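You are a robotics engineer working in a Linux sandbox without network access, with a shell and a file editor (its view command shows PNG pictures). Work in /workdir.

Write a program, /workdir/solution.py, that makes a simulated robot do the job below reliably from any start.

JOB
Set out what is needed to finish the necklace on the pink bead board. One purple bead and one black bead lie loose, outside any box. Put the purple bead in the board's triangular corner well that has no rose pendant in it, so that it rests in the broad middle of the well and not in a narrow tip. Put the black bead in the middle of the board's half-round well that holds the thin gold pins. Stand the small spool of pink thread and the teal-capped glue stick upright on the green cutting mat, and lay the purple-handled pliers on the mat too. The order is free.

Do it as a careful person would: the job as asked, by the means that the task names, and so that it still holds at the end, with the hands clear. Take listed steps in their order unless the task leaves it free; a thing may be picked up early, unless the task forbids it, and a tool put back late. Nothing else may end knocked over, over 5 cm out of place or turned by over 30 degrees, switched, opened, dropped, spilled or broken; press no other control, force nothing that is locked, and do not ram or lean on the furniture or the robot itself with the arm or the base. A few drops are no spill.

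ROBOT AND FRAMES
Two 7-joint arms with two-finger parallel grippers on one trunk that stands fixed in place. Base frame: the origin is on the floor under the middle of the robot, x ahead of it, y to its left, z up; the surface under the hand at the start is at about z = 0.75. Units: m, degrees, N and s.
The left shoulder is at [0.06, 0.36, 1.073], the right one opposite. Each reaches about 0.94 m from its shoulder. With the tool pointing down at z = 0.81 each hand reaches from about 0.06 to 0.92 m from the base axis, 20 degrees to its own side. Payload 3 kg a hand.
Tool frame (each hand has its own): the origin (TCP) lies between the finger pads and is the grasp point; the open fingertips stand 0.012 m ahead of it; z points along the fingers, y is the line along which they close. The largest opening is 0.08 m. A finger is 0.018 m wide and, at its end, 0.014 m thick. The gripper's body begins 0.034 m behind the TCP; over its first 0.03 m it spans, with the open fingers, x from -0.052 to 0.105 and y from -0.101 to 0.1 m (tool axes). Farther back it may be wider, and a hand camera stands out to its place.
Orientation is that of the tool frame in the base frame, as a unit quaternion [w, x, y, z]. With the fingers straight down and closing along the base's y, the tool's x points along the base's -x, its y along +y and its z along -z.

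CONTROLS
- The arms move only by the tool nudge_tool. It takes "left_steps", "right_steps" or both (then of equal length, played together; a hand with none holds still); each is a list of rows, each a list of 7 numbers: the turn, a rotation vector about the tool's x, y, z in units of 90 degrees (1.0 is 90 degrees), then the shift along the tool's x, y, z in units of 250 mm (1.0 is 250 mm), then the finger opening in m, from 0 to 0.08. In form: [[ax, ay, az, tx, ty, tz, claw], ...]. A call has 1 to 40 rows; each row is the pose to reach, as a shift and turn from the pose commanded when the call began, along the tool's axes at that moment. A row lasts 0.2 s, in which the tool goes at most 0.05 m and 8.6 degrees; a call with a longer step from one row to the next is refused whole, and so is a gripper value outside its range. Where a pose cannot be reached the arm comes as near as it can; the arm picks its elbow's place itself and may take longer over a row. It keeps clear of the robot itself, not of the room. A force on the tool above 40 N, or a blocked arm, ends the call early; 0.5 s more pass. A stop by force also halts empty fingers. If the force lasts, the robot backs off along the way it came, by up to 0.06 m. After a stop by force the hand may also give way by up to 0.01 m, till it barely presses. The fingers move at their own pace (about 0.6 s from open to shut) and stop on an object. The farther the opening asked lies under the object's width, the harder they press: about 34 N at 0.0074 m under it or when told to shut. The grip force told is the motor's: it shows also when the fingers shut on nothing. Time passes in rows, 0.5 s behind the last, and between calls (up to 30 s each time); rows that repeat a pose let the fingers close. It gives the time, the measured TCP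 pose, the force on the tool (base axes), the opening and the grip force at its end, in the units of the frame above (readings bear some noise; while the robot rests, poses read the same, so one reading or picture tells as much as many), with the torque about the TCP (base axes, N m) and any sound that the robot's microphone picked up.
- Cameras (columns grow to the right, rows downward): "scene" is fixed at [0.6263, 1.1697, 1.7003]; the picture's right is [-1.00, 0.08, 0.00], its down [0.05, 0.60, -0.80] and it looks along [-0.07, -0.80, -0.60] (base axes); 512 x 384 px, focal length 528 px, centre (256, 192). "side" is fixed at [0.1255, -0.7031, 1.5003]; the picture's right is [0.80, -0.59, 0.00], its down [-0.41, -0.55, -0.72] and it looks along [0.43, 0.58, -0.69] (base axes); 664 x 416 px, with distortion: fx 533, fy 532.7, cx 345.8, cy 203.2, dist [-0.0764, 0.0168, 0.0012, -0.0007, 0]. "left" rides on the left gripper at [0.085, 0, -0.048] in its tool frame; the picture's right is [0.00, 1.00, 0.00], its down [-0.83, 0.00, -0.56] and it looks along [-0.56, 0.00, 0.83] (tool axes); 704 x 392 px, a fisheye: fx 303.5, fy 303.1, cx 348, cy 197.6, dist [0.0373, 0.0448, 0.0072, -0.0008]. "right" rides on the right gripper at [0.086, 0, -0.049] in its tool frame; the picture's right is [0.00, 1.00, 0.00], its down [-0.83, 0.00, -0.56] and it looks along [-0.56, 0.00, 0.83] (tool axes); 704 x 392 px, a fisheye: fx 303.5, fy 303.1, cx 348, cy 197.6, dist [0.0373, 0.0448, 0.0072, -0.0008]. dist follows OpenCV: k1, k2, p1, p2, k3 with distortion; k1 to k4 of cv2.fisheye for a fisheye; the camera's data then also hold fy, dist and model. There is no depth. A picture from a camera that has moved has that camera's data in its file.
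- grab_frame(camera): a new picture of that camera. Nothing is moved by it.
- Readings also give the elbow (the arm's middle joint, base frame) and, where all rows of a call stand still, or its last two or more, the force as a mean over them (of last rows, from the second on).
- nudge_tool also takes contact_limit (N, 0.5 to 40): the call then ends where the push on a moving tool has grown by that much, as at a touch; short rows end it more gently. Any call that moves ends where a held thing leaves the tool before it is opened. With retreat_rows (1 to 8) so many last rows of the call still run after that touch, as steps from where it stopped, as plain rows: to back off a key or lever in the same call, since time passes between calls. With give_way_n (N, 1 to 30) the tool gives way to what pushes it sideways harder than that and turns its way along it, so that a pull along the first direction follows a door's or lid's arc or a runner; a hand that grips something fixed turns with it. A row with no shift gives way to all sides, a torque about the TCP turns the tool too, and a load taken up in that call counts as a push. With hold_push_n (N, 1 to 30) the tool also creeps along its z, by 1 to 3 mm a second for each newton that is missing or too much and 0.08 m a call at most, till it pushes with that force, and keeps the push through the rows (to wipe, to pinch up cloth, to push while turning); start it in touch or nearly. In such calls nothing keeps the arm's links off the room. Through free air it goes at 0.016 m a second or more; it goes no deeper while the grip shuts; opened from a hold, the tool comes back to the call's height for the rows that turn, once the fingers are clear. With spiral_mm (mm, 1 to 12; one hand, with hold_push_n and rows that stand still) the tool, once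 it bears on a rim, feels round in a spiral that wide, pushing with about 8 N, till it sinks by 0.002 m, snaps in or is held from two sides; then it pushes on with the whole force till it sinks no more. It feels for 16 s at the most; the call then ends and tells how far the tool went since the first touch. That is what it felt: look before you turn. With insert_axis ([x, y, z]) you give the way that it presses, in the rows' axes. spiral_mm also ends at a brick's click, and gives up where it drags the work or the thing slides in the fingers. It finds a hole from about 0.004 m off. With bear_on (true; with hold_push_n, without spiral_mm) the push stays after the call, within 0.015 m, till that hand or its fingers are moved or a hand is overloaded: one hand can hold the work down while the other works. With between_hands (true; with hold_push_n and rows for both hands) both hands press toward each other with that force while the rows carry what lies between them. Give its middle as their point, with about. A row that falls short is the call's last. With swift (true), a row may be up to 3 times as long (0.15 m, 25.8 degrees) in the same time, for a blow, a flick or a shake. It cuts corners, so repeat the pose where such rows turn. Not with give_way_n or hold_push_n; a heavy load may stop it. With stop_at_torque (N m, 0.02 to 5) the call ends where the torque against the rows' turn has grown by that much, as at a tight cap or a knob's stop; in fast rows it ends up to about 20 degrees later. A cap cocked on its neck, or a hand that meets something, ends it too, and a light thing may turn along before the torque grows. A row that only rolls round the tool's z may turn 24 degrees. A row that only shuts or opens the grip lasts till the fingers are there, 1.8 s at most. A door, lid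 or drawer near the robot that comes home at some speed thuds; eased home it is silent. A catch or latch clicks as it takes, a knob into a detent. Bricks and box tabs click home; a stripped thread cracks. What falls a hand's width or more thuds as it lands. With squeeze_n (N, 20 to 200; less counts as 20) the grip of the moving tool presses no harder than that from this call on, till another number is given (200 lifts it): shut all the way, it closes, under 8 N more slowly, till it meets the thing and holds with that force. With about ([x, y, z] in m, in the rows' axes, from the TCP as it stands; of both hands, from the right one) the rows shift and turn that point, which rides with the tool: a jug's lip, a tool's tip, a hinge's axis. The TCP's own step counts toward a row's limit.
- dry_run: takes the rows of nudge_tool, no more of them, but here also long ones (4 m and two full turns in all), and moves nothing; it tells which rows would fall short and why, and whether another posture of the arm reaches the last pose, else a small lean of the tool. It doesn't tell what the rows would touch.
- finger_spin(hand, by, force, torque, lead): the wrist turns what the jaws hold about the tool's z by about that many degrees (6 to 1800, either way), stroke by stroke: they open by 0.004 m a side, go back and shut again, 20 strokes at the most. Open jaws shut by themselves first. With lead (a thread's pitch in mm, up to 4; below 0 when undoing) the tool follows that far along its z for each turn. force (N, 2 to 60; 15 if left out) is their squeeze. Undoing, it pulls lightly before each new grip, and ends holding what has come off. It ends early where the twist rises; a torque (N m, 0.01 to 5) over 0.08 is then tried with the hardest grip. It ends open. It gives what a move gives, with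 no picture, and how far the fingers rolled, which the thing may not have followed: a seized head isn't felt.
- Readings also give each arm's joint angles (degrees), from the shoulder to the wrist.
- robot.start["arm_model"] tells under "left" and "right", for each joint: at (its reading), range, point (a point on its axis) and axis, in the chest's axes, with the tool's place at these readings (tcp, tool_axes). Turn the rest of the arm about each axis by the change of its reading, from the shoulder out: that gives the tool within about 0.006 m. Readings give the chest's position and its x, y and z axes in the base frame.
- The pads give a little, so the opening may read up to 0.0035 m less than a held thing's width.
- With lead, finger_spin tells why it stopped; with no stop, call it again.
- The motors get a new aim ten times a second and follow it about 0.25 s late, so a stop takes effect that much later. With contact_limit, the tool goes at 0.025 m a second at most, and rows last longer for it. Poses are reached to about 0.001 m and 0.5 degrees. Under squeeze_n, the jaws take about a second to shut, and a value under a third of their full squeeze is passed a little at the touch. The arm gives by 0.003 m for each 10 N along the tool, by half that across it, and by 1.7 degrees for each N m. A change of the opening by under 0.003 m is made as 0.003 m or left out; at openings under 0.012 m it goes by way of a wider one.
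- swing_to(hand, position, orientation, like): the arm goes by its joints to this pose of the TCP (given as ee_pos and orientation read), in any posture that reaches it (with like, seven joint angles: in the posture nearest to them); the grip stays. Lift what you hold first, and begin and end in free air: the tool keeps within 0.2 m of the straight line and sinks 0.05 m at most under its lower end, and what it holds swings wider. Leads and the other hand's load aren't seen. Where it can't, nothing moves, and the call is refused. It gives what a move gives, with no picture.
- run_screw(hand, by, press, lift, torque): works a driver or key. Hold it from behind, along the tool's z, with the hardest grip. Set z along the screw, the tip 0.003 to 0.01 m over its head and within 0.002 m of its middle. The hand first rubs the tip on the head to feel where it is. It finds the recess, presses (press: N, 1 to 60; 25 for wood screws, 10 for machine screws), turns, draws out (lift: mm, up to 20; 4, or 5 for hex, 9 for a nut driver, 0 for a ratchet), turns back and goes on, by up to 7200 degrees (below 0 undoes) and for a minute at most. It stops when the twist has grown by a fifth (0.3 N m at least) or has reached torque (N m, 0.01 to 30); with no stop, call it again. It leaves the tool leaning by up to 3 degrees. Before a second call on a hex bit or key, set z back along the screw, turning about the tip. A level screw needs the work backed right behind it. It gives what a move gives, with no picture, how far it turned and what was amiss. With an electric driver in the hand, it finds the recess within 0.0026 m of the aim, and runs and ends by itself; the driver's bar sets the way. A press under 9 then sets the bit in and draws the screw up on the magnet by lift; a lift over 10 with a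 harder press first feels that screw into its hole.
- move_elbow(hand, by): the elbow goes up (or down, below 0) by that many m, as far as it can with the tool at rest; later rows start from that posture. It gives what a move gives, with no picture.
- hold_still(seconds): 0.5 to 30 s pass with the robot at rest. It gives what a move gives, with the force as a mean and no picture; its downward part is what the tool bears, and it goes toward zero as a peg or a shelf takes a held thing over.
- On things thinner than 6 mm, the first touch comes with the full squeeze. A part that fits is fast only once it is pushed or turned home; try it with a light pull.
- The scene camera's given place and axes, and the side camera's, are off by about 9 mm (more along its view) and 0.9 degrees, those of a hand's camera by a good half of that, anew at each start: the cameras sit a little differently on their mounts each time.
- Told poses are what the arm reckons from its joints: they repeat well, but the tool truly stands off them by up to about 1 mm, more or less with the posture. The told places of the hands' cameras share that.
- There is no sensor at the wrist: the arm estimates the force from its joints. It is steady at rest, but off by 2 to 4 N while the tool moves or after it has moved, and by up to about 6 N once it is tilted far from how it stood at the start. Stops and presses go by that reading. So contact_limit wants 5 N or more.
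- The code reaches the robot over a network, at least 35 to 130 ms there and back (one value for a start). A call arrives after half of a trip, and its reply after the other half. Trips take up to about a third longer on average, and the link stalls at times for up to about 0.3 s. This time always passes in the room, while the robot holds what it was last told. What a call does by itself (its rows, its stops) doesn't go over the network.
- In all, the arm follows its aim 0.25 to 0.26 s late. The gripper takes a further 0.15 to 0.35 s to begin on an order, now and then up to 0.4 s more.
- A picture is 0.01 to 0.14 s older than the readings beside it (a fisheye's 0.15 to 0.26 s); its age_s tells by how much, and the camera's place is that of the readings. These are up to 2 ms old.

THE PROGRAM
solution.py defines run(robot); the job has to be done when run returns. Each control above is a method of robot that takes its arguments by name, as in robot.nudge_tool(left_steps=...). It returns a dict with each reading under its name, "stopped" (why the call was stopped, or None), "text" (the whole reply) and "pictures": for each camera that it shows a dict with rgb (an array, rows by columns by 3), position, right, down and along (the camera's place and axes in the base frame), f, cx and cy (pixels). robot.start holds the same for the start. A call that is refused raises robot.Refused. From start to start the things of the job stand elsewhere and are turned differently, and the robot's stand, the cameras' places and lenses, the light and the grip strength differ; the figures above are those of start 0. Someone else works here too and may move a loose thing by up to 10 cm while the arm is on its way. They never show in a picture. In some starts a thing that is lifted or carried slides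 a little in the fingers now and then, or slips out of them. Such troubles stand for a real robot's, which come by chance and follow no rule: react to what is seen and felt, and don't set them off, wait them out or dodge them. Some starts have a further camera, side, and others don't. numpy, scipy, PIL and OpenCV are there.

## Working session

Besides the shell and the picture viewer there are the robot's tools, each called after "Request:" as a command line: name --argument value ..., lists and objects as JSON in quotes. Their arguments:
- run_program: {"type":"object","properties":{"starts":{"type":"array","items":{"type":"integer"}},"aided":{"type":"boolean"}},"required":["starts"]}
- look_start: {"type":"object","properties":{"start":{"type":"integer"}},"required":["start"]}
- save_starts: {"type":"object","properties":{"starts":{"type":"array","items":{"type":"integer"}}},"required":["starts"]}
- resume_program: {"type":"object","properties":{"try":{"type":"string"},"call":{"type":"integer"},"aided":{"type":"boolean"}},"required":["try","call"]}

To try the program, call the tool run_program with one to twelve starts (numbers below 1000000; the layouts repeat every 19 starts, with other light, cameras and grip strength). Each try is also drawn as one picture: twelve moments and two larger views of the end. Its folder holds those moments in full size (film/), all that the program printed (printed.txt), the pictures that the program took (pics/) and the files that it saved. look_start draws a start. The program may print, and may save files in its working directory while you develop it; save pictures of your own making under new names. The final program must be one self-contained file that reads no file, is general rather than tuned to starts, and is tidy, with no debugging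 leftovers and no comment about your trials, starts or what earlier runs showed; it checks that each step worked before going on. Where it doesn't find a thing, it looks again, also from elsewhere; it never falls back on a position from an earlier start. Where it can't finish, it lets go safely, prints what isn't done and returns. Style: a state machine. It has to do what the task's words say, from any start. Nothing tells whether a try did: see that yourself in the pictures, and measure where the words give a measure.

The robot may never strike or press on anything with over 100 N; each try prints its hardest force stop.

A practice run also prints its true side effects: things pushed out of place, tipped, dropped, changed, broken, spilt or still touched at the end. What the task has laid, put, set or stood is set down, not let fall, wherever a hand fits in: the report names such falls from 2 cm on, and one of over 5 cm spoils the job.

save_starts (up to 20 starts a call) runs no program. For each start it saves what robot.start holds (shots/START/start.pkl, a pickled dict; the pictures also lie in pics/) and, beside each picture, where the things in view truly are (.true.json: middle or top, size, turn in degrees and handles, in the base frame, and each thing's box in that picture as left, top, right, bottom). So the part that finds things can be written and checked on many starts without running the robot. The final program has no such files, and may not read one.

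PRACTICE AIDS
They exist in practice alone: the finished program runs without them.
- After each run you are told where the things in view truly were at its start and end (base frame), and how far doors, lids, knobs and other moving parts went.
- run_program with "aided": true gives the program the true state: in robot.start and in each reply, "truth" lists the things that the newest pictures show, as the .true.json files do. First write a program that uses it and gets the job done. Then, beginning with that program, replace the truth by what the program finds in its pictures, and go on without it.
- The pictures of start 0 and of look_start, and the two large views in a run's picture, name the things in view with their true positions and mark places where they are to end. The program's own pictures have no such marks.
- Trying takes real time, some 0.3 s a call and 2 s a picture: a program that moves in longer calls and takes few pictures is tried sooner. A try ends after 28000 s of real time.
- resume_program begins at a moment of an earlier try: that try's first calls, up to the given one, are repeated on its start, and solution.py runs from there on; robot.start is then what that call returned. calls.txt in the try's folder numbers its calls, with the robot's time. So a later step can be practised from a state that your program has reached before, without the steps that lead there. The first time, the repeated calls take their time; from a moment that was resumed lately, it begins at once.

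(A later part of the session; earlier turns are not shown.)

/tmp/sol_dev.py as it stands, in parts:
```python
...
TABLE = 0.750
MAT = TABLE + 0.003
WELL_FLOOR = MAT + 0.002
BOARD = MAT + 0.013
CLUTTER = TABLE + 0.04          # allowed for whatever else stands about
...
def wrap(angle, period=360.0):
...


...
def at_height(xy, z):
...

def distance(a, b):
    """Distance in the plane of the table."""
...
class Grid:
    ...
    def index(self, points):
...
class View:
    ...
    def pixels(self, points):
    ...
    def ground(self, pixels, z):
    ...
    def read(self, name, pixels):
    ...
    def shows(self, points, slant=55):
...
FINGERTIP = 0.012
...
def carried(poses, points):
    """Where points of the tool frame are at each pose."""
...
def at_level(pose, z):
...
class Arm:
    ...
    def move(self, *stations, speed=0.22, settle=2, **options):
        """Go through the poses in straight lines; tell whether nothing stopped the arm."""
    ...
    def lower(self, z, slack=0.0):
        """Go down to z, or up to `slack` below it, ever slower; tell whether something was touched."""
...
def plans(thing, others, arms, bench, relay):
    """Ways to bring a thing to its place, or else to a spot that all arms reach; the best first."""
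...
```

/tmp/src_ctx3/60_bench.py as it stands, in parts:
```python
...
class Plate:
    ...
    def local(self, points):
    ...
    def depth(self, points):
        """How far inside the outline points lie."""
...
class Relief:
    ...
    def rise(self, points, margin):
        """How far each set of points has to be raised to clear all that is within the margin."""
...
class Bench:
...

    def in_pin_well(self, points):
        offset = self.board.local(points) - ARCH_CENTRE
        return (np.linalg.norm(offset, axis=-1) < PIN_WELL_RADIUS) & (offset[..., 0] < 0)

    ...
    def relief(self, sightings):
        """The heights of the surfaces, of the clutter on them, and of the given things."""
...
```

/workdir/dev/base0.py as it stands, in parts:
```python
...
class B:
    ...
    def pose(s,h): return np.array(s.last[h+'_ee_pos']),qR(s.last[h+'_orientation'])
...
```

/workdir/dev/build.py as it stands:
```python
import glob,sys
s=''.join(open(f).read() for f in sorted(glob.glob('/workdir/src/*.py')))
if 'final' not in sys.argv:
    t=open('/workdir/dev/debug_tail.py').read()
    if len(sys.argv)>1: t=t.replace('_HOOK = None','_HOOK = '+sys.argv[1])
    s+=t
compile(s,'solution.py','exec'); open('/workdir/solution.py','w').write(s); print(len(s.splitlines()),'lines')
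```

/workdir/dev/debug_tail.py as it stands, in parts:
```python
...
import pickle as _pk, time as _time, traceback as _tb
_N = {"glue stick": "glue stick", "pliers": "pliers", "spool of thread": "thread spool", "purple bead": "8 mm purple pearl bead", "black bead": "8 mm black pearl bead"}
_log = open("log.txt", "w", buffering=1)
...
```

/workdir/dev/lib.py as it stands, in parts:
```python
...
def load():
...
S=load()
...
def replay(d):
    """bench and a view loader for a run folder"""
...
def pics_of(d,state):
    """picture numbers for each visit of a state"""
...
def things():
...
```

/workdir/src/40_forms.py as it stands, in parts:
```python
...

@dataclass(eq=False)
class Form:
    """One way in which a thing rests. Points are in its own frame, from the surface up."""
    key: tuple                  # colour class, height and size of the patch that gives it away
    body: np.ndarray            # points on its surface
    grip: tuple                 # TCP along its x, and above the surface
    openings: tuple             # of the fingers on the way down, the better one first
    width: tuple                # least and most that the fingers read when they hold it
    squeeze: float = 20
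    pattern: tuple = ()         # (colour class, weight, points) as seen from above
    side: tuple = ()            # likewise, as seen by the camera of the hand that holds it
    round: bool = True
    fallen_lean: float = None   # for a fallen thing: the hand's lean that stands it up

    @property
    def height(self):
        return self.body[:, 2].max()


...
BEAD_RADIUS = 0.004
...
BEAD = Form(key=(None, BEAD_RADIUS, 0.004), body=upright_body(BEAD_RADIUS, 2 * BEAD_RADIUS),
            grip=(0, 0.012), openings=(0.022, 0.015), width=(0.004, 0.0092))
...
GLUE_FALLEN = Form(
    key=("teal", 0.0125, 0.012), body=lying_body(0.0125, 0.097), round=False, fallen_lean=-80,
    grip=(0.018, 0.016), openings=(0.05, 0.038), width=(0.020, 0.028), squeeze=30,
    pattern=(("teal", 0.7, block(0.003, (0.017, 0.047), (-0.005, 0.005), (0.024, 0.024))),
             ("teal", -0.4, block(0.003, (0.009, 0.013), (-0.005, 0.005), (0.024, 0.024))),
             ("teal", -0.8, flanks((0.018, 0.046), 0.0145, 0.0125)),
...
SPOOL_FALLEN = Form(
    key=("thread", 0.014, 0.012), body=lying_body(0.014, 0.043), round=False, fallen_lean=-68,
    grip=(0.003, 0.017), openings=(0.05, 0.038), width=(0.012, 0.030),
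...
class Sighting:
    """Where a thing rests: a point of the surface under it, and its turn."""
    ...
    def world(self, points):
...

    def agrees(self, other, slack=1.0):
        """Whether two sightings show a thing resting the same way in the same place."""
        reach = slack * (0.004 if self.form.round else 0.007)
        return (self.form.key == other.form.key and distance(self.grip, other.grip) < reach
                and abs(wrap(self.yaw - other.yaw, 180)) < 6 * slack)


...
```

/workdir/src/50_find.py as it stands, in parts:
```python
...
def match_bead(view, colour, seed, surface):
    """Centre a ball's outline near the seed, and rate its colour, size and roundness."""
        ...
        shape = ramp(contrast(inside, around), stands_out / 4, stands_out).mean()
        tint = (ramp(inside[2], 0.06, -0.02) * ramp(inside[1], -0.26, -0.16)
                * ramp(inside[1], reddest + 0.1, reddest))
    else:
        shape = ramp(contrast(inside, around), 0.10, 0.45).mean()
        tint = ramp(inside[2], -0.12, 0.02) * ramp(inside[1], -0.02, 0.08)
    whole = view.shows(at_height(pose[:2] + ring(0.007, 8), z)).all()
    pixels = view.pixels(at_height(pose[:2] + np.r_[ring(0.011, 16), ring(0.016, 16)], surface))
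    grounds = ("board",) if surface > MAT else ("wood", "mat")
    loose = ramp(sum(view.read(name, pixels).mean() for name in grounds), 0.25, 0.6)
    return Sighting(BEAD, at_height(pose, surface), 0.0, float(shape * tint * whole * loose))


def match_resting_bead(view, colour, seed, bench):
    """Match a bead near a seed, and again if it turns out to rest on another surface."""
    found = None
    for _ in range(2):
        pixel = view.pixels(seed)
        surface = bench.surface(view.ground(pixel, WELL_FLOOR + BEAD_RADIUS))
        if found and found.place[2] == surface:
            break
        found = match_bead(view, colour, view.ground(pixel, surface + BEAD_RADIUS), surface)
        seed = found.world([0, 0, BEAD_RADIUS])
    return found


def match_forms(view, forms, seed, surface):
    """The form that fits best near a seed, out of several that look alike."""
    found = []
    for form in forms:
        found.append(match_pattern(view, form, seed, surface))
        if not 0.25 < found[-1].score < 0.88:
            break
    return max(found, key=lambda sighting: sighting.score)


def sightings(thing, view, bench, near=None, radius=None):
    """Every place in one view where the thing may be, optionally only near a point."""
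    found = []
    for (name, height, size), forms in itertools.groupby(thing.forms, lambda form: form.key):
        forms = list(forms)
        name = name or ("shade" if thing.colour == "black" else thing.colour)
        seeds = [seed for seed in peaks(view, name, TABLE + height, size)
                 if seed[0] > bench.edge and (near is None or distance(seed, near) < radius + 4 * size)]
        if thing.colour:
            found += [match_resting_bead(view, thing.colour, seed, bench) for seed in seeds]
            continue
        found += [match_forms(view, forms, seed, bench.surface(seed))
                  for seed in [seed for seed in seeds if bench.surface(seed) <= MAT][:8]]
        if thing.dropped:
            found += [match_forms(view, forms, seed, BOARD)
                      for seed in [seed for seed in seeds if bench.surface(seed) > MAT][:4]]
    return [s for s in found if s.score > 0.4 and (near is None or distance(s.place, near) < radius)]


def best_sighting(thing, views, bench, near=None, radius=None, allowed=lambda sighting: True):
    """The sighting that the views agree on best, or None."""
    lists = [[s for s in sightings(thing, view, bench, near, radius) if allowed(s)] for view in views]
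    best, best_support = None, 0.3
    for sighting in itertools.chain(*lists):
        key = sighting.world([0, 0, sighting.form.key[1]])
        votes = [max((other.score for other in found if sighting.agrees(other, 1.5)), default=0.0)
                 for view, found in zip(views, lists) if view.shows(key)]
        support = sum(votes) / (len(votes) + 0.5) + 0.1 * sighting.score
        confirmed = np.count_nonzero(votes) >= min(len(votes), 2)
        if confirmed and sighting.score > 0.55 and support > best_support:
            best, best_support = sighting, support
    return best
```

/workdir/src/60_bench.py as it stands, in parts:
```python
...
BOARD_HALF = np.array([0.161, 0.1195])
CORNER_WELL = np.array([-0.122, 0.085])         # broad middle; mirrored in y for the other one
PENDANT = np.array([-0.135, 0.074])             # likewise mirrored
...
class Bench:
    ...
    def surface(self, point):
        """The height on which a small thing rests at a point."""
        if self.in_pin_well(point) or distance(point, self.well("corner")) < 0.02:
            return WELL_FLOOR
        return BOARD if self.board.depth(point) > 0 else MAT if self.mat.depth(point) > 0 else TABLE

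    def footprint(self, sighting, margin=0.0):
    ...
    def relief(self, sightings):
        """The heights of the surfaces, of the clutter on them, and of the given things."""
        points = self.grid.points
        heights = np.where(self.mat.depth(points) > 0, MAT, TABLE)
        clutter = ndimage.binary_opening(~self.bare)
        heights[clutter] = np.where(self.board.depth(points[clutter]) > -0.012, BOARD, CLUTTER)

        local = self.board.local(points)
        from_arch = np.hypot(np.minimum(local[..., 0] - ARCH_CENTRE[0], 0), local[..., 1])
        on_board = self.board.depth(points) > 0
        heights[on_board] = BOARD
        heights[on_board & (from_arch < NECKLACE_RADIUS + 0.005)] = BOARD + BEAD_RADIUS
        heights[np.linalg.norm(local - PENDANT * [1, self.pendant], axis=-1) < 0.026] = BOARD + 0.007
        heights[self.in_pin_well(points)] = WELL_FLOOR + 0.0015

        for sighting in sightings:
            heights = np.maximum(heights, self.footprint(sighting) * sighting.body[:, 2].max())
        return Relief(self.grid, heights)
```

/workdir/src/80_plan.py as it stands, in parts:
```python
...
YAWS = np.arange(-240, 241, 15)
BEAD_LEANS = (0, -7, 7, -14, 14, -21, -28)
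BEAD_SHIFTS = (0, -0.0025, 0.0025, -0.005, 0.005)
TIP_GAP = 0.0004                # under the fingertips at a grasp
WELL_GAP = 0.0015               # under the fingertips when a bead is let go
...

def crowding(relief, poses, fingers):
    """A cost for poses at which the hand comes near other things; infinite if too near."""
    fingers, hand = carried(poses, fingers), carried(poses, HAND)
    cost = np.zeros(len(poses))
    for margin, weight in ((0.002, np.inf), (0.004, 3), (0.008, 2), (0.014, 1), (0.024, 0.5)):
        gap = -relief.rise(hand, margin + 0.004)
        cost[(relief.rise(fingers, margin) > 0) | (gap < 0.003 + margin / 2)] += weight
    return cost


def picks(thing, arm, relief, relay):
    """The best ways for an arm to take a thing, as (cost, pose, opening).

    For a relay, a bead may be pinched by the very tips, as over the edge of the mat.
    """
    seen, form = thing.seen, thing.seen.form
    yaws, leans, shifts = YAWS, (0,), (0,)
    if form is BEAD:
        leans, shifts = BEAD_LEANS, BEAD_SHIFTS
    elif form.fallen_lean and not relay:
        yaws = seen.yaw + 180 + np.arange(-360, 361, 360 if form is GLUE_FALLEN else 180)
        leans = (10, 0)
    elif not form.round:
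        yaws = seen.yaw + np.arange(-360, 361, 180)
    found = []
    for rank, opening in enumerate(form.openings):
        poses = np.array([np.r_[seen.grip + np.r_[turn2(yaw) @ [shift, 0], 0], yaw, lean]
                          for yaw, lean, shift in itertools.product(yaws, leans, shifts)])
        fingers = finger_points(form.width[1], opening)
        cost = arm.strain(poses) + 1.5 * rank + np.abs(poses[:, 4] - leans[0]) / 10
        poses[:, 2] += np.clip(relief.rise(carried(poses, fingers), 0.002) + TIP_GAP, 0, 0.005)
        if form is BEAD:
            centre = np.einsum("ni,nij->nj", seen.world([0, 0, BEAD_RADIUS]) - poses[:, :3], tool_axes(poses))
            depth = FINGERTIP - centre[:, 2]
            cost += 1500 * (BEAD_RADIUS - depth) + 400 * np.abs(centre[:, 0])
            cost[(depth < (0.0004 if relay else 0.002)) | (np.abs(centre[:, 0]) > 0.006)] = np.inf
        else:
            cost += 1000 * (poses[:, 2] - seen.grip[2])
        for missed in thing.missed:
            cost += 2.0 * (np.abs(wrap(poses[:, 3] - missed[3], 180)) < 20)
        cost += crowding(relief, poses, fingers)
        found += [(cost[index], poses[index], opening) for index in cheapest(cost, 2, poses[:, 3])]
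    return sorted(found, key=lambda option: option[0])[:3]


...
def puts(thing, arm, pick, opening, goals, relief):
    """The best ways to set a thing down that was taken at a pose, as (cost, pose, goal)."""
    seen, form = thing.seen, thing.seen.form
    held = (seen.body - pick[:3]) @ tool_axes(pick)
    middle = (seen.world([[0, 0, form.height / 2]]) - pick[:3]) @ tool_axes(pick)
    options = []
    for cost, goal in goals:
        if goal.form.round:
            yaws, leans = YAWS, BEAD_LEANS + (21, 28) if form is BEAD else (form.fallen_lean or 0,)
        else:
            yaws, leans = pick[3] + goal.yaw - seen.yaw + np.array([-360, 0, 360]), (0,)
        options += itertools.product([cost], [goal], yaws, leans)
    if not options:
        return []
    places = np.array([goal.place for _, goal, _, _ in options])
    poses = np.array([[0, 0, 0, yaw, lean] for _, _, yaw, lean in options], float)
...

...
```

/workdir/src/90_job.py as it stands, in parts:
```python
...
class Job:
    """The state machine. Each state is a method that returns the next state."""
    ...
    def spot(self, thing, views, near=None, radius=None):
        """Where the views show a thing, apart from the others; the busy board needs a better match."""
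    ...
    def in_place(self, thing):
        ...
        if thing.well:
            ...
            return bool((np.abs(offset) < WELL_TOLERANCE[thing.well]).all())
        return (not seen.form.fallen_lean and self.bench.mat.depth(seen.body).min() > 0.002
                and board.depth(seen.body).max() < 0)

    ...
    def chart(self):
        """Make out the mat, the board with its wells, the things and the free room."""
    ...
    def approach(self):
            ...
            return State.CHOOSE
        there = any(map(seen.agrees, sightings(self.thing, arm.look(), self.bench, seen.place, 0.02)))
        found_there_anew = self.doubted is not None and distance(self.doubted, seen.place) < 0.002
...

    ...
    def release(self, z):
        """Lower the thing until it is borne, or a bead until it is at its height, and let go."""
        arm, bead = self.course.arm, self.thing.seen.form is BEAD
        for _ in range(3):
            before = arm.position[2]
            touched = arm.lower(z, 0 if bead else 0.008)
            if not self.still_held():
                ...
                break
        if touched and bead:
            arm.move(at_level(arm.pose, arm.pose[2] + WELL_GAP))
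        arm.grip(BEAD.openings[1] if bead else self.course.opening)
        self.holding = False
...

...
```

```bash
cd /workdir; cp -r src /tmp/src_ctx4; python - <<'E'
def sub(p,*pairs):
    s=open(p).read()
    for a,b in pairs:
        assert s.count(a)==1,(p,a,s.count(a)); s=s.replace(a,b)
    open(p,'w').write(s)
s=open('src/50_find.py').read(); a=s.index('def match_resting_bead'); b=s.index('def match_forms')
sub('src/50_find.py',(s[a:b],'''def match_resting_bead(view, colour, seed, bench):
    """Sightings of a bead near a seed; on the board, one view leaves open how high it rests."""
    surface = min(bench.surface(seed), WELL_FLOOR)
    low = match_bead(view, colour, view.ground(view.pixels(seed), surface + BEAD_RADIUS), surface)
    if surface < WELL_FLOOR:
        return [low]
    centre = view.ground(view.pixels(low.world([0, 0, BEAD_RADIUS])), BOARD + BEAD_RADIUS)
    return [Sighting(BEAD, place, 0.0, low.score * (1 if bench.surface(place) == place[2] else 0.95))
            for place in (low.place, at_height(centre, BOARD))]


'''),
('''            found += [match_resting_bead(view, thing.colour, seed, bench) for seed in seeds]
''','''            found += [s for seed in seeds for s in match_resting_bead(view, thing.colour, seed, bench)]
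'''),
('''grounds = ("board",) if surface > MAT''','''grounds = ("board", "mat") if surface > MAT'''),
('''        votes = [max((other.score for other in found if sighting.agrees(other, 1.5)), default=0.0)
                 for view, found in zip(views, lists) if view.shows(key)]
''','''        votes = [max((other.score * sighting.agreement(other, 1.5) for other in found), default=0.0)
                 for view, found in zip(views, lists) if view.shows(key)]
'''))
s=open('src/40_forms.py').read(); a=s.index('    def agrees('); b=s.index('\n\n@dataclass(eq=False)\nclass Thing')
sub('src/40_forms.py',(s[a:b],'''    def agreement(self, other, slack=1.0):
        """From 1 down to 0.7 as two sightings part in place or turn; 0 beyond that."""
        if self.form.key != other.form.key or abs(self.place[2] - other.place[2]) > 0.006:
            return 0.0
        apart = max(distance(self.grip, other.grip) / (0.004 if self.form.round else 0.007),
                    abs(wrap(self.yaw - other.yaw, 180)) / 8) / slack
        return 1 - 0.3 * apart if apart < 1 else 0.0
'''),
('''    fallen_lean: float = None   # for a fallen thing: the hand's lean that stands it up
''','''    righting: tuple = ()        # for a fallen thing: turns after which it comes to stand
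'''),
('round=False, fallen_lean=-80','round=False, righting=(90,)'),
('round=False, fallen_lean=-68','round=False, righting=(90, 81, 72)'))
sub('src/80_plan.py',
('''    elif form.fallen_lean and not relay:''','''    elif form.righting and not relay:'''),
('''        leans = (10, 0)
''','''        leans = (10, 0) if form is GLUE_FALLEN else (20,)
'''),
('''        if goal.form.round:
            yaws, leans = YAWS, BEAD_LEANS + (21, 28) if form is BEAD else (form.fallen_lean or 0,)
''','''        if form is BEAD:
            yaws, leans = YAWS, BEAD_LEANS + (21, 28)
        elif goal.form.round:
            yaws, leans = YAWS, pick[4] - np.array(form.righting or [0])
'''),
('BEAD_SHIFTS = (0, -0.0025, 0.0025, -0.005, 0.005)','BEAD_SHIFTS = (0, -0.0025, 0.0025, -0.005, 0.005, -0.0075, 0.0075)'),
('''            cost[(depth < (0.0004 if relay else 0.002)) | (np.abs(centre[:, 0]) > 0.006)] = np.inf
''','''            least_depth, most_aside = (0.0004, 0.008) if relay else (0.002, 0.006)
            cost[(depth < least_depth) | (np.abs(centre[:, 0]) > most_aside)] = np.inf
'''))
sub('src/60_bench.py',
('''CORNER_WELL = np''','''FLANGE = 0.011                                  # low rim round the raised part
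CORNER_WELL = np'''),
('''        return BOARD if self.board.depth(point) > 0 else MAT if self.mat.depth(point) > 0 else TABLE
''','''        if self.board.depth(point) > 0:
            return BOARD if self.board.depth(point) > FLANGE else WELL_FLOOR
        return MAT if self.mat.depth(point) > 0 else TABLE
'''),
('''        heights[clutter] = np.where(self.board.depth(points[clutter]) > -0.012, BOARD, CLUTTER)
''','''        heights[clutter] = np.where(self.board.depth(points[clutter]) > -0.012, WELL_FLOOR, CLUTTER)
'''),
('''        on_board = self.board.depth(points) > 0
        heights[on_board] = BOARD
''','''        on_board = self.board.depth(points) > FLANGE
        heights[self.board.depth(points) > 0] = WELL_FLOOR
        heights[on_board] = BOARD
'''))
sub('src/90_job.py',
('not seen.form.fallen_lean','not seen.form.righting'),
('any(map(seen.agrees, ','any(map(seen.agreement, '),
('''        """Lower the thing until it is borne, or a bead until it is at its height, and let go."""
''','''        """Lower the thing until it or the fingertips are borne, and let go."""
'''),
('arm.lower(z, 0 if bead else 0.008)','arm.lower(z, 0.005 if bead else 0.008)'),
('''        if touched and bead:
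            arm.move(at_level(arm.pose, arm.pose[2] + WELL_GAP))
''',''))
E
grep -n "fallen_lean\|agrees\|WELL_GAP" src/*.py; grep -A12 "^GRASP purple" runs/011_start8/log.txt | cut -c1-330 | head -8; cat dev/t_fallen.py | head -30
```

```text
src/80_plan.py:9:WELL_GAP = 0.0015               # under the fingertips when a bead is let go
src/80_plan.py:132:        fall = np.maximum(relief.rise(carried(poses, fingers), 0.002) + WELL_GAP, 0)
GRASP purple bead
   #116 t=205.9 l n=2 [0.5193, -0.1379, 0.7699] w 0.0223 F [-1.5, -0.7, 0.1] guard  
   #117 t=207.3 l n=4 [0.5193, -0.138, 0.7652] w 0.0223 F [-0.5, 1.4, -0.2] guard  
   #118 t=209.9 l n=11 [0.5192, -0.1377, 0.7623] w 0.0223 F [-1.8, -0.3, 0.5] guard stopped in row 10 (left hand): the force on the tool changed by as much as was asked; the commanded pose now lies on the row's line, as far along as the tool got 
   #119 t=212.4 l n=5 [0.5192, -0.1378, 0.7623] w 0.0062 F [-1.5, -0.6, 0.2]   
  -> LIFT cpu 0.0
LIFT purple bead
      truth 8 mm purple pearl bead [0.52, -0.139, 0.766] yaw -116.0 tilt 1
from lib import *
import time
class R: pass
for s,ns in ((3,(22,23)),(4,(22,23))):
    b,v=replay(f'007_start{s}')
    r=R(); r.start=pickle.load(open(f'/workdir/shots/{s}/start.pkl','rb')); j=S.Job(r); j.sighted=j.arms; j.bench=b
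    t=j.things[0]; t.seen=j.spot(t,[v(n) for n in ns]); b.chart([v(n) for n in ns],[t.seen]); print(t.seen.place,t.seen.yaw,t.seen.form is S.GLUE_FALLEN)
    rel=b.relief([])
    for arm in j.arms:
        o=S.picks(t,arm,rel,False); print(arm.name,[(round(c,1),np.round(p,3).tolist(),op) for c,p,op in o])
    for relay in (False,True):
        t0=time.time(); P=S.plans(t,[],j.arms,b,relay)
        for c in P[:4]: print('  ',relay,c.arm.name,np.round(c.pick,3).tolist(),np.round(c.put,3).tolist(),'lift %.3f'%(c.path[:,2].max()-c.pick[2]),c.opening,'cost %.1f'%c.cost,'%.1fs'%(time.time()-t0))
    g=b.grid; im=(rel.widened[0]-.74)*4000; im[g.index(t.seen.body)]=255; show([cv2.resize(im[150:450,300:700],None,fx=2,fy=2,interpolation=0)],1)
```

```bash
cd /workdir; python - <<'E'
def sub(p,*pairs):
    s=open(p).read()
    for a,b in pairs:
        assert s.count(a)==1,(p,a,s.count(a)); s=s.replace(a,b)
    open(p,'w').write(s)
sub('src/90_job.py',
('''        """Lower the thing until it or the fingertips are borne, and let go."""
        arm, bead = self.course.arm, self.thing.seen.form is BEAD
''','''        """Lower the thing until it is borne, or a bead as far as the fingers fit, and let go."""
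        arm, bead = self.course.arm, self.thing.seen.form is BEAD
        slack = 0.008 if not bead else 0.005 if z - FINGERTIP < BOARD else 0.0
'''),
('arm.lower(z, 0.005 if bead else 0.008)','arm.lower(z, slack)'))
E
cd dev; cat > t_rec.py <<'E'
from lib import *
import time
class R: pass
for s,idx,st,k in ((40,2,'FIND spool',1),(42,2,'FIND spool',1),(43,2,'FIND spool',1),(40,3,'FIND purple',1),(41,3,'FIND purple',1),(41,3,'FIND purple',2),(43,3,'FIND purple',1),(43,4,'FIND black',1)):
    d=f'012_start{s}'; b,v=replay(d); V=[v(n) for n in pics_of(d,st)[k][-2:]]
    r=R(); r.start=pickle.load(open(f'/workdir/shots/{s%19}/start.pkl','rb')); j=S.Job(r); j.sighted=j.arms; j.bench=b
    t=j.things[idx]; name={2:'thread spool',3:'8 mm purple pearl bead',4:'8 mm black pearl bead'}[idx]; c=np.array(V[0].truth[name]['centre'])
    t.seen=j.spot(t,V,c,.2); b.chart(V,[t.seen]); print(s,t.name,t.seen.place.round(4),c,round(t.seen.score,2))
    for relay in (False,True):
        t0=time.time(); P=S.plans(t,[],j.arms,b,relay)
        for c in P[:1]: print('  ',relay,c.arm.name,np.round(c.pick,4).tolist(),np.round(c.put,3).tolist(),'lift %.3f'%(c.path[:,2].max()-c.pick[2]),c.opening,'cost %.1f'%c.cost,'%.1fs'%(time.time()-t0))
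E
python t_rec.py
```

```text
40 spool of thread [0.4722 0.0152 0.75  ] [0.473 0.014 0.764] 1.0
   False right [0.4701, 0.0131, 0.767, 44.8249, 20.0] [0.582, -0.189, 0.782, 30.0, -52.0] lift 0.028 0.05 cost 7.2 0.7s
   True right [0.4701, 0.0131, 0.767, 44.8249, 0.0] [0.448, 0.008, 0.767, 45.0, 0.0] lift 0.012 0.05 cost 2.4 0.4s
42 spool of thread [0.5777 0.1421 0.75  ] [0.578 0.143 0.764] 1.0
   False left [0.5748, 0.1414, 0.767, 13.7907, 20.0] [0.681, 0.282, 0.782, 60.0, -52.0] lift 0.028 0.05 cost 7.6 0.6s
   True left [0.5748, 0.1414, 0.767, 13.7907, 0.0] [0.547, 0.13, 0.767, 0.0, 0.0] lift 0.012 0.05 cost 2.6 0.4s
43 spool of thread [0.4661 0.1178 0.75  ] [0.464 0.117 0.764] 1.0
   False right [0.4642, 0.1155, 0.767, 49.5131, 20.0] [0.581, -0.139, 0.782, 45.0, -52.0] lift 0.028 0.05 cost 7.5 0.6s
   True right [0.4642, 0.1155, 0.767, 49.5131, 0.0] [0.449, 0.007, 0.767, 75.0, 0.0] lift 0.012 0.05 cost 3.2 0.4s
40 purple bead [ 0.6065 -0.0368  0.755 ] [ 0.607 -0.039  0.758] 0.91
   False right [0.6015, -0.0368, 0.7674, 0.0, 0.0] [0.639, -0.044, 0.779, 15.0, 0.0] lift 0.023 0.022 cost 17.8 0.6s
   True right [0.599, -0.0368, 0.7674, 0.0, 0.0] [0.444, -0.074, 0.764, 30.0, 0.0] lift 0.023 0.022 cost 11.4 1.4s
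41 purple bead [ 0.6737 -0.0535  0.766 ] [ 0.675 -0.054  0.77 ] 1.0
   False right [0.6737, -0.0535, 0.7784, 30.0, 0.0] [0.693, -0.041, 0.779, 30.0, 0.0] lift 0.012 0.022 cost 8.2 0.6s
   True left [0.6737, -0.0535, 0.7784, -45.0, 0.0] [0.5, -0.08, 0.764, -45.0, 0.0] lift 0.012 0.022 cost 3.6 1.3s
41 purple bead [ 0.6746 -0.0528  0.766 ] [ 0.675 -0.054  0.77 ] 1.0
   False right [0.6746, -0.0528, 0.7784, 30.0, 0.0] [0.693, -0.041, 0.779, 30.0, 0.0] lift 0.012 0.022 cost 8.2 0.6s
   True right [0.6746, -0.0528, 0.7784, 30.0, 0.0] [0.5, -0.09, 0.764, 30.0, 0.0] lift 0.012 0.022 cost 3.8 1.3s
43 purple bead [ 0.6105 -0.0021  0.755 ] [ 0.609 -0.002  0.758] 0.97
43 black bead [0.6924 0.0907 0.755 ] [0.693 0.091 0.759] 1.0
```

```bash
cd /workdir; cat > dev/ed.py <<'E'
def sub(p,*pairs):
    p='/workdir/src/'+p; s=open(p).read()
    for a,b in pairs:
        assert s.count(a)==1,(p,a,s.count(a)); s=s.replace(a,b)
    open(p,'w').write(s)
E
cd dev; python - <<'E'
from ed import sub
sub('60_bench.py',
('''FLANGE = 0.011                                  # low rim round the raised part
''','''RAISED_HALF = np.array([0.149, 0.110])          # a low flange runs round this part
'''),
('''    def in_pin_well(''','''    def on_raised_part(self, points):
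        return (np.abs(self.board.local(points)) < RAISED_HALF).all(-1)

    def in_pin_well('''),
('BOARD if self.board.depth(point) > FLANGE else','BOARD if self.on_raised_part(point) else'),
('''        on_board = self.board.depth(points) > FLANGE
        heights[self.board.depth(points) > 0] = WELL_FLOOR
        heights[on_board] = BOARD
        heights[on_board & (''','''        raised = self.on_raised_part(points)
        heights[self.board.depth(points) > 0] = WELL_FLOOR
        heights[raised] = BOARD
        heights[raised & ('''))
sub('80_plan.py',
('def crowding(relief, poses, fingers):','def crowding(relief, poses, fingers, least=0.002):'),
('((0.002, np.inf), (0.004, 3),','((least, np.inf), (0.002, 5), (0.004, 3),'),
('''    For a relay, a bead may be pinched by the very tips, as over the edge of the mat.
''','''    For a relay, a bead may be pinched by the very tips or edges, as next to the mat or a wall.
'''),
('''    yaws, leans, shifts = YAWS, (0,), (0,)
''','''    yaws, leans, shifts = YAWS, (0,), (0,)
    margin = 0 if relay and form is BEAD else 0.002
'''),
('np.clip(relief.rise(carried(poses, fingers), 0.002) + TIP_GAP','np.clip(relief.rise(carried(poses, fingers), margin) + TIP_GAP'),
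('''        cost += crowding(relief, poses, fingers)
        found''','''        cost += crowding(relief, poses, fingers, margin)
        found'''))
E
python t_rec.py | tail -9; python build.py '{"spool":("drop",0.5,50),"purple":("drop",0.9)}'
```

```text
   False right [0.6737, -0.0535, 0.7784, 30.0, 0.0] [0.693, -0.041, 0.779, 30.0, 0.0] lift 0.012 0.022 cost 8.2 0.7s
   True left [0.6737, -0.0535, 0.7784, -45.0, 0.0] [0.5, -0.08, 0.764, -45.0, 0.0] lift 0.012 0.022 cost 3.6 1.5s
41 purple bead [ 0.6746 -0.0528  0.766 ] [ 0.675 -0.054  0.77 ] 1.0
   False right [0.6746, -0.0528, 0.7784, 30.0, 0.0] [0.693, -0.041, 0.779, 30.0, 0.0] lift 0.012 0.022 cost 8.2 0.7s
   True right [0.6746, -0.0528, 0.7784, 30.0, 0.0] [0.5, -0.09, 0.764, 30.0, 0.0] lift 0.012 0.022 cost 3.8 1.5s
43 purple bead [ 0.6105 -0.0021  0.755 ] [ 0.609 -0.002  0.758] 0.97
   False right [0.603, -0.0021, 0.7672, 0.0, 14.0] [0.639, 0.005, 0.779, 15.0, 0.0] lift 0.025 0.022 cost 21.0 0.7s
   True right [0.603, -0.0021, 0.7674, 0.0, 0.0] [0.444, -0.034, 0.764, 30.0, 0.0] lift 0.023 0.022 cost 14.6 1.4s
43 black bead [0.6924 0.0907 0.755 ] [0.693 0.091 0.759] 1.0
1625 lines
```

Request:
run_program --starts '[40,41,43,44,45]' --aided true

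```text
start 40: the program ran to its end; ended at 413 s after 216 calls; force stops 0; side effects: none; picture: runs/013_start40/film.png
truly, at the start (base frame, m): 8 mm purple pearl bead middle [0.374, -0.001, 0.754], turned -60.0 degrees; bead board corner well top [0.644, -0.042, 0.755], turned -90.0 degrees; 8 mm black pearl bead middle [0.449, -0.071, 0.754], turned -33.0 degrees; bead board pin well top [0.713, 0.042, 0.755], turned -90.0 degrees; thread spool middle [0.418, -0.006, 0.771], turned -89.0 degrees; cutting mat middle [0.768, 0.05, 0.751], turned -90.0 degrees; glue stick middle [0.46, 0.25, 0.79], turned -90.0 degrees; pliers middle [0.39, -0.309, 0.758], turned -76.0 degrees; glue stick cap middle [0.46, 0.25, 0.831], turned -90.0 degrees; rose pendant middle [0.63, 0.115, 0.769], turned -90.0 degrees; beading line spool middle [0.721, 0.266, 0.773], turned -90.0 degrees; 4 mm gold ring lid middle [0.769, 0.191, 0.767], turned to -0.0 degrees (shut 0.0, open 105.0); 4 mm silver ring lid middle [0.769, 0.223, 0.767], turned to -0.0 degrees (shut 0.0, open 105.0); bead organiser lid middle [0.81, -0.217, 0.777], turned to -0.0 degrees (shut 0.0, open 110.0); 5 mm gold ring lid middle [0.79, 0.19, 0.767], turned to -0.0 degrees (shut 0.0, open 105.0); 5 mm silver ring lid middle [0.79, 0.224, 0.767], turned to -0.0 degrees (shut 0.0, open 105.0)
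truly, at the end (base frame, m): bead board corner well top [0.644, -0.043, 0.755], turned -90.0 degrees; bead board pin well top [0.713, 0.042, 0.755], turned -90.0 degrees; thread spool middle [0.567, 0.078, 0.774], turned 45.0 degrees; cutting mat middle [0.768, 0.05, 0.751], turned -90.0 degrees; glue stick middle [0.58, 0.23, 0.793], turned -90.0 degrees; pliers middle [0.629, -0.179, 0.761], turned -46.0 degrees; microfibre cloth middle [0.658, 0.583, 0.753], its own corners [[0.553, 0.681, 0.754], [0.558, 0.484, 0.753], [0.756, 0.488, 0.753], [0.752, 0.685, 0.754]], 100% lying open; teaspoon middle [0.64, -0.55, 0.757], turned -5.0 degrees; kitchen scale tare button middle [0.609, -0.796, 0.769], slid to -0.0 (shut 0.0, open 0.002); glue stick cap middle [0.58, 0.23, 0.834], turned -90.0 degrees; gift box middle [0.64, 0.75, 0.764], turned -84.0 degrees; ruler middle [0.7, -0.48, 0.751], turned 2.0 degrees
truly, parts that move: 4 mm gold ring lid turns from 0 (shut) to 105 (open) degrees: -0 at the start, -0 to -0 on the way, -0 at the end; 4 mm silver ring lid turns from 0 (shut) to 105 (open) degrees: -0 at the start, -0 to -0 on the way, -0 at the end; bead organiser lid turns from 0 (shut) to 110 (open) degrees: -0 at the start, -0 to -0 on the way, -0 at the end; 5 mm gold ring lid turns from 0 (shut) to 105 (open) degrees: -0 at the start, -0 to -0 on the way, -0 at the end; 5 mm silver ring lid turns from 0 (shut) to 105 (open) degrees: -0 at the start, -0 to -0 on the way, -0 at the end; kitchen scale tare button slides from 0 (shut) to 2 (open) mm: -0 at the start, -0 to -0 on the way, -0 at the end; 6 mm gold ring lid turns from 0 (shut) to 105 (open) degrees: -0 at the start, -0 to -0 on the way, -0 at the end; 6 mm silver ring lid turns from 0 (shut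) to 105 (open) degrees: -0 at the start, -0 to -0 on the way, -0 at the end
pur [1.0, 1.0, 4.0]; bla [2.0, -1.0, 5.0]; glu tilt 0 z 0.793; spo tilt 0 z 0.774; pli tilt 1 z 0.761
tries [1, 1, 2, 2, 1] calls 216 pictures 57 clock 413.0

start 41: the program ran to its end; ended at 474 s after 252 calls; force stops 0; side effects: none; picture: runs/013_start41/film.png
truly, at the start (base frame, m): 8 mm purple pearl bead middle [0.525, -0.151, 0.754], turned -108.0 degrees; bead board corner well top [0.694, -0.042, 0.755], turned -90.0 degrees; 8 mm black pearl bead middle [0.633, -0.283, 0.754], turned -78.0 degrees; bead board pin well top [0.763, 0.043, 0.755], turned -90.0 degrees; thread spool middle [0.567, 0.057, 0.771], turned 4.0 degrees; cutting mat middle [0.818, 0.05, 0.751], turned -90.0 degrees; glue stick middle [0.51, 0.25, 0.79], turned -90.0 degrees; pliers middle [0.713, -0.355, 0.758], turned 80.0 degrees; glue stick cap middle [0.51, 0.25, 0.831], turned -90.0 degrees; rose pendant middle [0.68, 0.116, 0.769], turned -90.0 degrees; beading line spool middle [0.771, 0.266, 0.773], turned -90.0 degrees; 4 mm silver ring lid middle [0.819, 0.223, 0.767], turned to -0.0 degrees (shut 0.0, open 105.0); 4 mm gold ring lid middle [0.819, 0.191, 0.767], turned to -0.0 degrees (shut 0.0, open 105.0); 5 mm silver ring lid middle [0.839, 0.224, 0.767], turned to -0.0 degrees (shut 0.0, open 105.0); 5 mm gold ring lid middle [0.84, 0.19, 0.767], turned to -0.0 degrees (shut 0.0, open 105.0); 6 mm silver ring lid middle [0.859, 0.224, 0.767], turned to -0.0 degrees (shut 0.0, open 105.0)
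truly, at the end (base frame, m): bead board corner well top [0.694, -0.042, 0.755], turned -90.0 degrees; bead board pin well top [0.763, 0.042, 0.755], turned -90.0 degrees; thread spool middle [0.621, 0.131, 0.774], turned 149.0 degrees; cutting mat middle [0.818, 0.05, 0.751], turned -90.0 degrees; glue stick middle [0.632, 0.281, 0.793], turned -92.0 degrees; pliers middle [0.707, -0.159, 0.761], turned 16.0 degrees; glue stick cap middle [0.632, 0.281, 0.834], turned -92.0 degrees; teaspoon middle [0.69, -0.55, 0.757], turned -5.0 degrees; microfibre cloth middle [0.708, 0.583, 0.753], its own corners [[0.603, 0.681, 0.754], [0.607, 0.484, 0.753], [0.806, 0.488, 0.753], [0.801, 0.685, 0.754]], 100% lying open
truly, parts that move: 4 mm silver ring lid turns from 0 (shut) to 105 (open) degrees: -0 at the start, -0 to -0 on the way, -0 at the end; 4 mm gold ring lid turns from 0 (shut) to 105 (open) degrees: -0 at the start, -0 to -0 on the way, -0 at the end; 5 mm silver ring lid turns from 0 (shut) to 105 (open) degrees: -0 at the start, -0 to -0 on the way, -0 at the end; 5 mm gold ring lid turns from 0 (shut) to 105 (open) degrees: -0 at the start, -0 to -0 on the way, -0 at the end; 6 mm silver ring lid turns from 0 (shut) to 105 (open) degrees: -0 at the start, -0 to -0 on the way, -0 at the end; bead organiser lid turns from 0 (shut) to 110 (open) degrees: -0 at the start, -0 to -0 on the way, -0 at the end; 6 mm gold ring lid turns from 0 (shut) to 105 (open) degrees: -0 at the start, -0 to -0 on the way, -0 at the end
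pur [-1.0, 1.0, 4.0]; bla [-7.0, -1.0, 4.0]; glu tilt 0 z 0.793; spo tilt 0 z 0.774; pli tilt 1 z 0.761
tries [1, 1, 3, 2, 1] calls 252 pictures 64 clock 474.4

start 43: the program ran to its end; ended at 454 s after 227 calls; force stops 0; side effects: none; picture: runs/013_start43/film.png
truly, at the start (base frame, m): 8 mm purple pearl bead middle [0.336, -0.068, 0.754], turned -112.0 degrees; bead board corner well top [0.644, 0.008, 0.755], turned -90.0 degrees; 8 mm black pearl bead middle [0.503, -0.327, 0.754], turned -48.0 degrees; bead board pin well top [0.713, 0.092, 0.755], turned -90.0 degrees; thread spool middle [0.364, 0.156, 0.771], turned 66.0 degrees; cutting mat middle [0.768, 0.1, 0.751], turned -90.0 degrees; glue stick middle [0.46, 0.3, 0.79], turned -90.0 degrees; pliers middle [0.34, -0.262, 0.758], turned 30.0 degrees; glue stick cap middle [0.46, 0.3, 0.831], turned -90.0 degrees; rose pendant middle [0.63, 0.165, 0.769], turned -90.0 degrees; beading line spool middle [0.721, 0.316, 0.773], turned -90.0 degrees; 4 mm gold ring lid middle [0.769, 0.241, 0.767], turned to -0.0 degrees (shut 0.0, open 105.0); 4 mm silver ring lid middle [0.769, 0.273, 0.767], turned to -0.0 degrees (shut 0.0, open 105.0); 5 mm gold ring lid middle [0.79, 0.24, 0.767], turned to -0.0 degrees (shut 0.0, open 105.0); 5 mm silver ring lid middle [0.79, 0.274, 0.767], turned to -0.0 degrees (shut 0.0, open 105.0); bead design board middle [0.766, 0.093, 0.759], turned -90.0 degrees
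truly, at the end (base frame, m): bead board corner well top [0.646, 0.008, 0.755], turned -89.0 degrees; bead board pin well top [0.715, 0.092, 0.755], turned -89.0 degrees; thread spool middle [0.563, 0.129, 0.774], turned 152.0 degrees; cutting mat middle [0.768, 0.1, 0.751], turned -90.0 degrees; glue stick middle [0.582, 0.28, 0.793], turned -90.0 degrees; pliers middle [0.661, -0.125, 0.761], turned 32.0 degrees; glue stick cap middle [0.582, 0.28, 0.834], turned -90.0 degrees; kitchen scale tare button middle [0.609, -0.746, 0.769], slid to -0.0 (shut 0.0, open 0.002); teaspoon middle [0.64, -0.5, 0.757], turned -5.0 degrees; microfibre cloth middle [0.658, 0.633, 0.753], its own corners [[0.553, 0.731, 0.754], [0.558, 0.534, 0.753], [0.756, 0.538, 0.753], [0.752, 0.735, 0.754]], 100% lying open; ruler middle [0.7, -0.43, 0.751], turned 2.0 degrees; kitchen scale middle [0.7, -0.7, 0.759], turned -96.0 degrees
truly, parts that move: 4 mm gold ring lid turns from 0 (shut) to 105 (open) degrees: -0 at the start, -0 to -0 on the way, -0 at the end; 4 mm silver ring lid turns from 0 (shut) to 105 (open) degrees: -0 at the start, -0 to -0 on the way, -0 at the end; 5 mm gold ring lid turns from 0 (shut) to 105 (open) degrees: -0 at the start, -0 to -0 on the way, -0 at the end; 5 mm silver ring lid turns from 0 (shut) to 105 (open) degrees: -0 at the start, -0 to -0 on the way, -0 at the end; bead organiser lid turns from 0 (shut) to 110 (open) degrees: -0 at the start, -0 to -0 on the way, -0 at the end; kitchen scale tare button slides from 0 (shut) to 2 (open) mm: -0 at the start, -0 to -0 on the way, -0 at the end; 6 mm gold ring lid turns from 0 (shut) to 105 (open) degrees: -0 at the start, -0 to -0 on the way, -0 at the end; 6 mm silver ring lid turns from 0 (shut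) to 105 (open) degrees: -0 at the start, -0 to -0 on the way, -0 at the end
pur [-4.0, -3.0, 4.0]; bla [2.0, 0.0, 4.0]; glu tilt 0 z 0.793; spo tilt 0 z 0.774; pli tilt 1 z 0.761
tries [1, 2, 2, 2, 1] calls 227 pictures 62 clock 454.1

start 44: the program ran to its end; ended at 389 s after 214 calls; force stops 0; side effects: none; picture: runs/013_start44/film.png
truly, at the start (base frame, m): bead board corner well top [0.694, -0.092, 0.755], turned -90.0 degrees; 8 mm black pearl bead middle [0.492, -0.053, 0.754], turned 51.0 degrees; bead board pin well top [0.763, -0.008, 0.755], turned -90.0 degrees; thread spool middle [0.413, 0.075, 0.771], turned 76.0 degrees; cutting mat middle [0.818, 0.0, 0.751], turned -90.0 degrees; glue stick middle [0.51, 0.2, 0.79], turned -90.0 degrees; pliers middle [0.37, -0.193, 0.758], turned 53.0 degrees; glue stick cap middle [0.51, 0.2, 0.831], turned -90.0 degrees; rose pendant middle [0.68, 0.065, 0.769], turned -90.0 degrees; beading line spool middle [0.771, 0.216, 0.773], turned -90.0 degrees; 4 mm silver ring lid middle [0.819, 0.173, 0.767], turned to -0.0 degrees (shut 0.0, open 105.0); 4 mm gold ring lid middle [0.819, 0.141, 0.767], turned to -0.0 degrees (shut 0.0, open 105.0); 6 mm gold ring lid middle [0.86, 0.14, 0.767], turned to -0.0 degrees (shut 0.0, open 105.0); bead design board middle [0.816, -0.007, 0.759], turned -90.0 degrees; bead organiser lid middle [0.86, -0.267, 0.777], turned to -0.0 degrees (shut 0.0, open 110.0)
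truly, at the end (base frame, m): bead board corner well top [0.694, -0.092, 0.755], turned -90.0 degrees; bead board pin well top [0.763, -0.008, 0.755], turned -90.0 degrees; thread spool middle [0.613, 0.076, 0.774], turned 169.0 degrees; cutting mat middle [0.818, 0.0, 0.751], turned -90.0 degrees; glue stick middle [0.631, 0.21, 0.793], turned -90.0 degrees; pliers middle [0.706, -0.229, 0.761], turned 31.0 degrees; microfibre cloth middle [0.708, 0.533, 0.753], its own corners [[0.603, 0.631, 0.754], [0.608, 0.434, 0.753], [0.806, 0.438, 0.753], [0.802, 0.635, 0.754]], 100% lying open; teaspoon middle [0.69, -0.6, 0.757], turned -5.0 degrees; gift box middle [0.69, 0.7, 0.764], turned -84.0 degrees
truly, parts that move: 4 mm silver ring lid turns from 0 (shut) to 105 (open) degrees: -0 at the start, -0 to -0 on the way, -0 at the end; 4 mm gold ring lid turns from 0 (shut) to 105 (open) degrees: -0 at the start, -0 to -0 on the way, -0 at the end; 6 mm gold ring lid turns from 0 (shut) to 105 (open) degrees: -0 at the start, -0 to -0 on the way, -0 at the end; bead organiser lid turns from 0 (shut) to 110 (open) degrees: -0 at the start, -0 to -0 on the way, -0 at the end; 5 mm gold ring lid turns from 0 (shut) to 105 (open) degrees: -0 at the start, -0 to -0 on the way, -0 at the end; 5 mm silver ring lid turns from 0 (shut) to 105 (open) degrees: -0 at the start, -0 to -0 on the way, -0 at the end; 6 mm silver ring lid turns from 0 (shut) to 105 (open) degrees: -0 at the start, -0 to -0 on the way, -0 at the end; 7 mm gold ring lid turns from 0 (shut) to 105 (open) degrees: -0 at the start, -0 to -0 on the way, -0 at the end
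pur [0.0, -3.0, 4.0]; bla [1.0, -2.0, 4.0]; glu tilt 0 z 0.793; spo tilt 0 z 0.774; pli tilt 1 z 0.761
tries [1, 1, 2, 2, 1] calls 214 pictures 57 clock 388.8

start 45: the program ran to its end; ended at 804 s after 415 calls; force stops 0; side effects: none; picture: runs/013_start45/film.png
truly, at the start (base frame, m): 8 mm purple pearl bead middle [0.483, 0.148, 0.754], turned 73.0 degrees; bead board corner well top [0.644, -0.042, 0.755], turned -90.0 degrees; bead board pin well top [0.713, 0.043, 0.755], turned -90.0 degrees; thread spool middle [0.366, 0.019, 0.771], turned 59.0 degrees; cutting mat middle [0.768, 0.05, 0.751], turned -90.0 degrees; glue stick middle [0.46, 0.25, 0.79], turned -90.0 degrees; pliers middle [0.327, -0.142, 0.758], turned -84.0 degrees; glue stick cap middle [0.46, 0.25, 0.831], turned -90.0 degrees; rose pendant middle [0.63, 0.116, 0.769], turned -90.0 degrees; beading line spool middle [0.721, 0.266, 0.773], turned -90.0 degrees; 4 mm gold ring lid middle [0.769, 0.191, 0.767], turned to -0.0 degrees (shut 0.0, open 105.0); 4 mm silver ring lid middle [0.769, 0.223, 0.767], turned to -0.0 degrees (shut 0.0, open 105.0); 5 mm gold ring lid middle [0.79, 0.19, 0.767], turned to -0.0 degrees (shut 0.0, open 105.0); 5 mm silver ring lid middle [0.789, 0.224, 0.767], turned to -0.0 degrees (shut 0.0, open 105.0); 6 mm gold ring lid middle [0.81, 0.19, 0.767], turned to -0.0 degrees (shut 0.0, open 105.0); 6 mm silver ring lid middle [0.809, 0.224, 0.767], turned to -0.0 degrees (shut 0.0, open 105.0)
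truly, at the end (base frame, m): bead board corner well top [0.643, -0.042, 0.755], turned -90.0 degrees; 8 mm black pearl bead middle [0.452, -0.328, 0.754], turned 123.0 degrees; bead board pin well top [0.713, 0.042, 0.755], turned -90.0 degrees; thread spool middle [0.571, 0.19, 0.774], turned -171.0 degrees; cutting mat middle [0.768, 0.05, 0.751], turned -90.0 degrees; glue stick middle [0.623, 0.32, 0.793], turned -90.0 degrees; pliers middle [0.635, -0.16, 0.761], turned -149.0 degrees; glue stick cap middle [0.623, 0.32, 0.834], turned -90.0 degrees; microfibre cloth middle [0.658, 0.583, 0.753], its own corners [[0.553, 0.681, 0.754], [0.557, 0.484, 0.753], [0.756, 0.488, 0.753], [0.751, 0.685, 0.754]], 100% lying open; teaspoon middle [0.64, -0.55, 0.757], turned -5.0 degrees; kitchen scale tare button middle [0.609, -0.796, 0.769], slid to -0.0 (shut 0.0, open 0.002); gift box middle [0.64, 0.75, 0.764], turned -84.0 degrees; ruler middle [0.7, -0.48, 0.751], turned 2.0 degrees
truly, parts that move: 4 mm gold ring lid turns from 0 (shut) to 105 (open) degrees: -0 at the start, -0 to -0 on the way, -0 at the end; 4 mm silver ring lid turns from 0 (shut) to 105 (open) degrees: -0 at the start, -0 to -0 on the way, -0 at the end; 5 mm gold ring lid turns from 0 (shut) to 105 (open) degrees: -0 at the start, -0 to -0 on the way, -0 at the end; 5 mm silver ring lid turns from 0 (shut) to 105 (open) degrees: -0 at the start, -0 to -0 on the way, -0 at the end; 6 mm gold ring lid turns from 0 (shut) to 105 (open) degrees: -0 at the start, -0 to -0 on the way, -0 at the end; 6 mm silver ring lid turns from 0 (shut) to 105 (open) degrees: -0 at the start, -0 to -0 on the way, -0 at the end; bead organiser lid turns from 0 (shut) to 110 (open) degrees: -0 at the start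, -0 to -0 on the way, -0 at the end; kitchen scale tare button slides from 0 (shut) to 2 (open) mm: -0 at the start, -0 to -0 on the way, -0 at the end
pur [-1.0, -1.0, 4.0]; bla [-261.0, -370.0, -1.0]; glu tilt 0 z 0.793; spo tilt 0 z 0.774; pli tilt 1 z 0.761
tries [1, 1, 2, 2, 9] calls 415 pictures 79 clock 803.8
Not done: putting the black bead in place.
```

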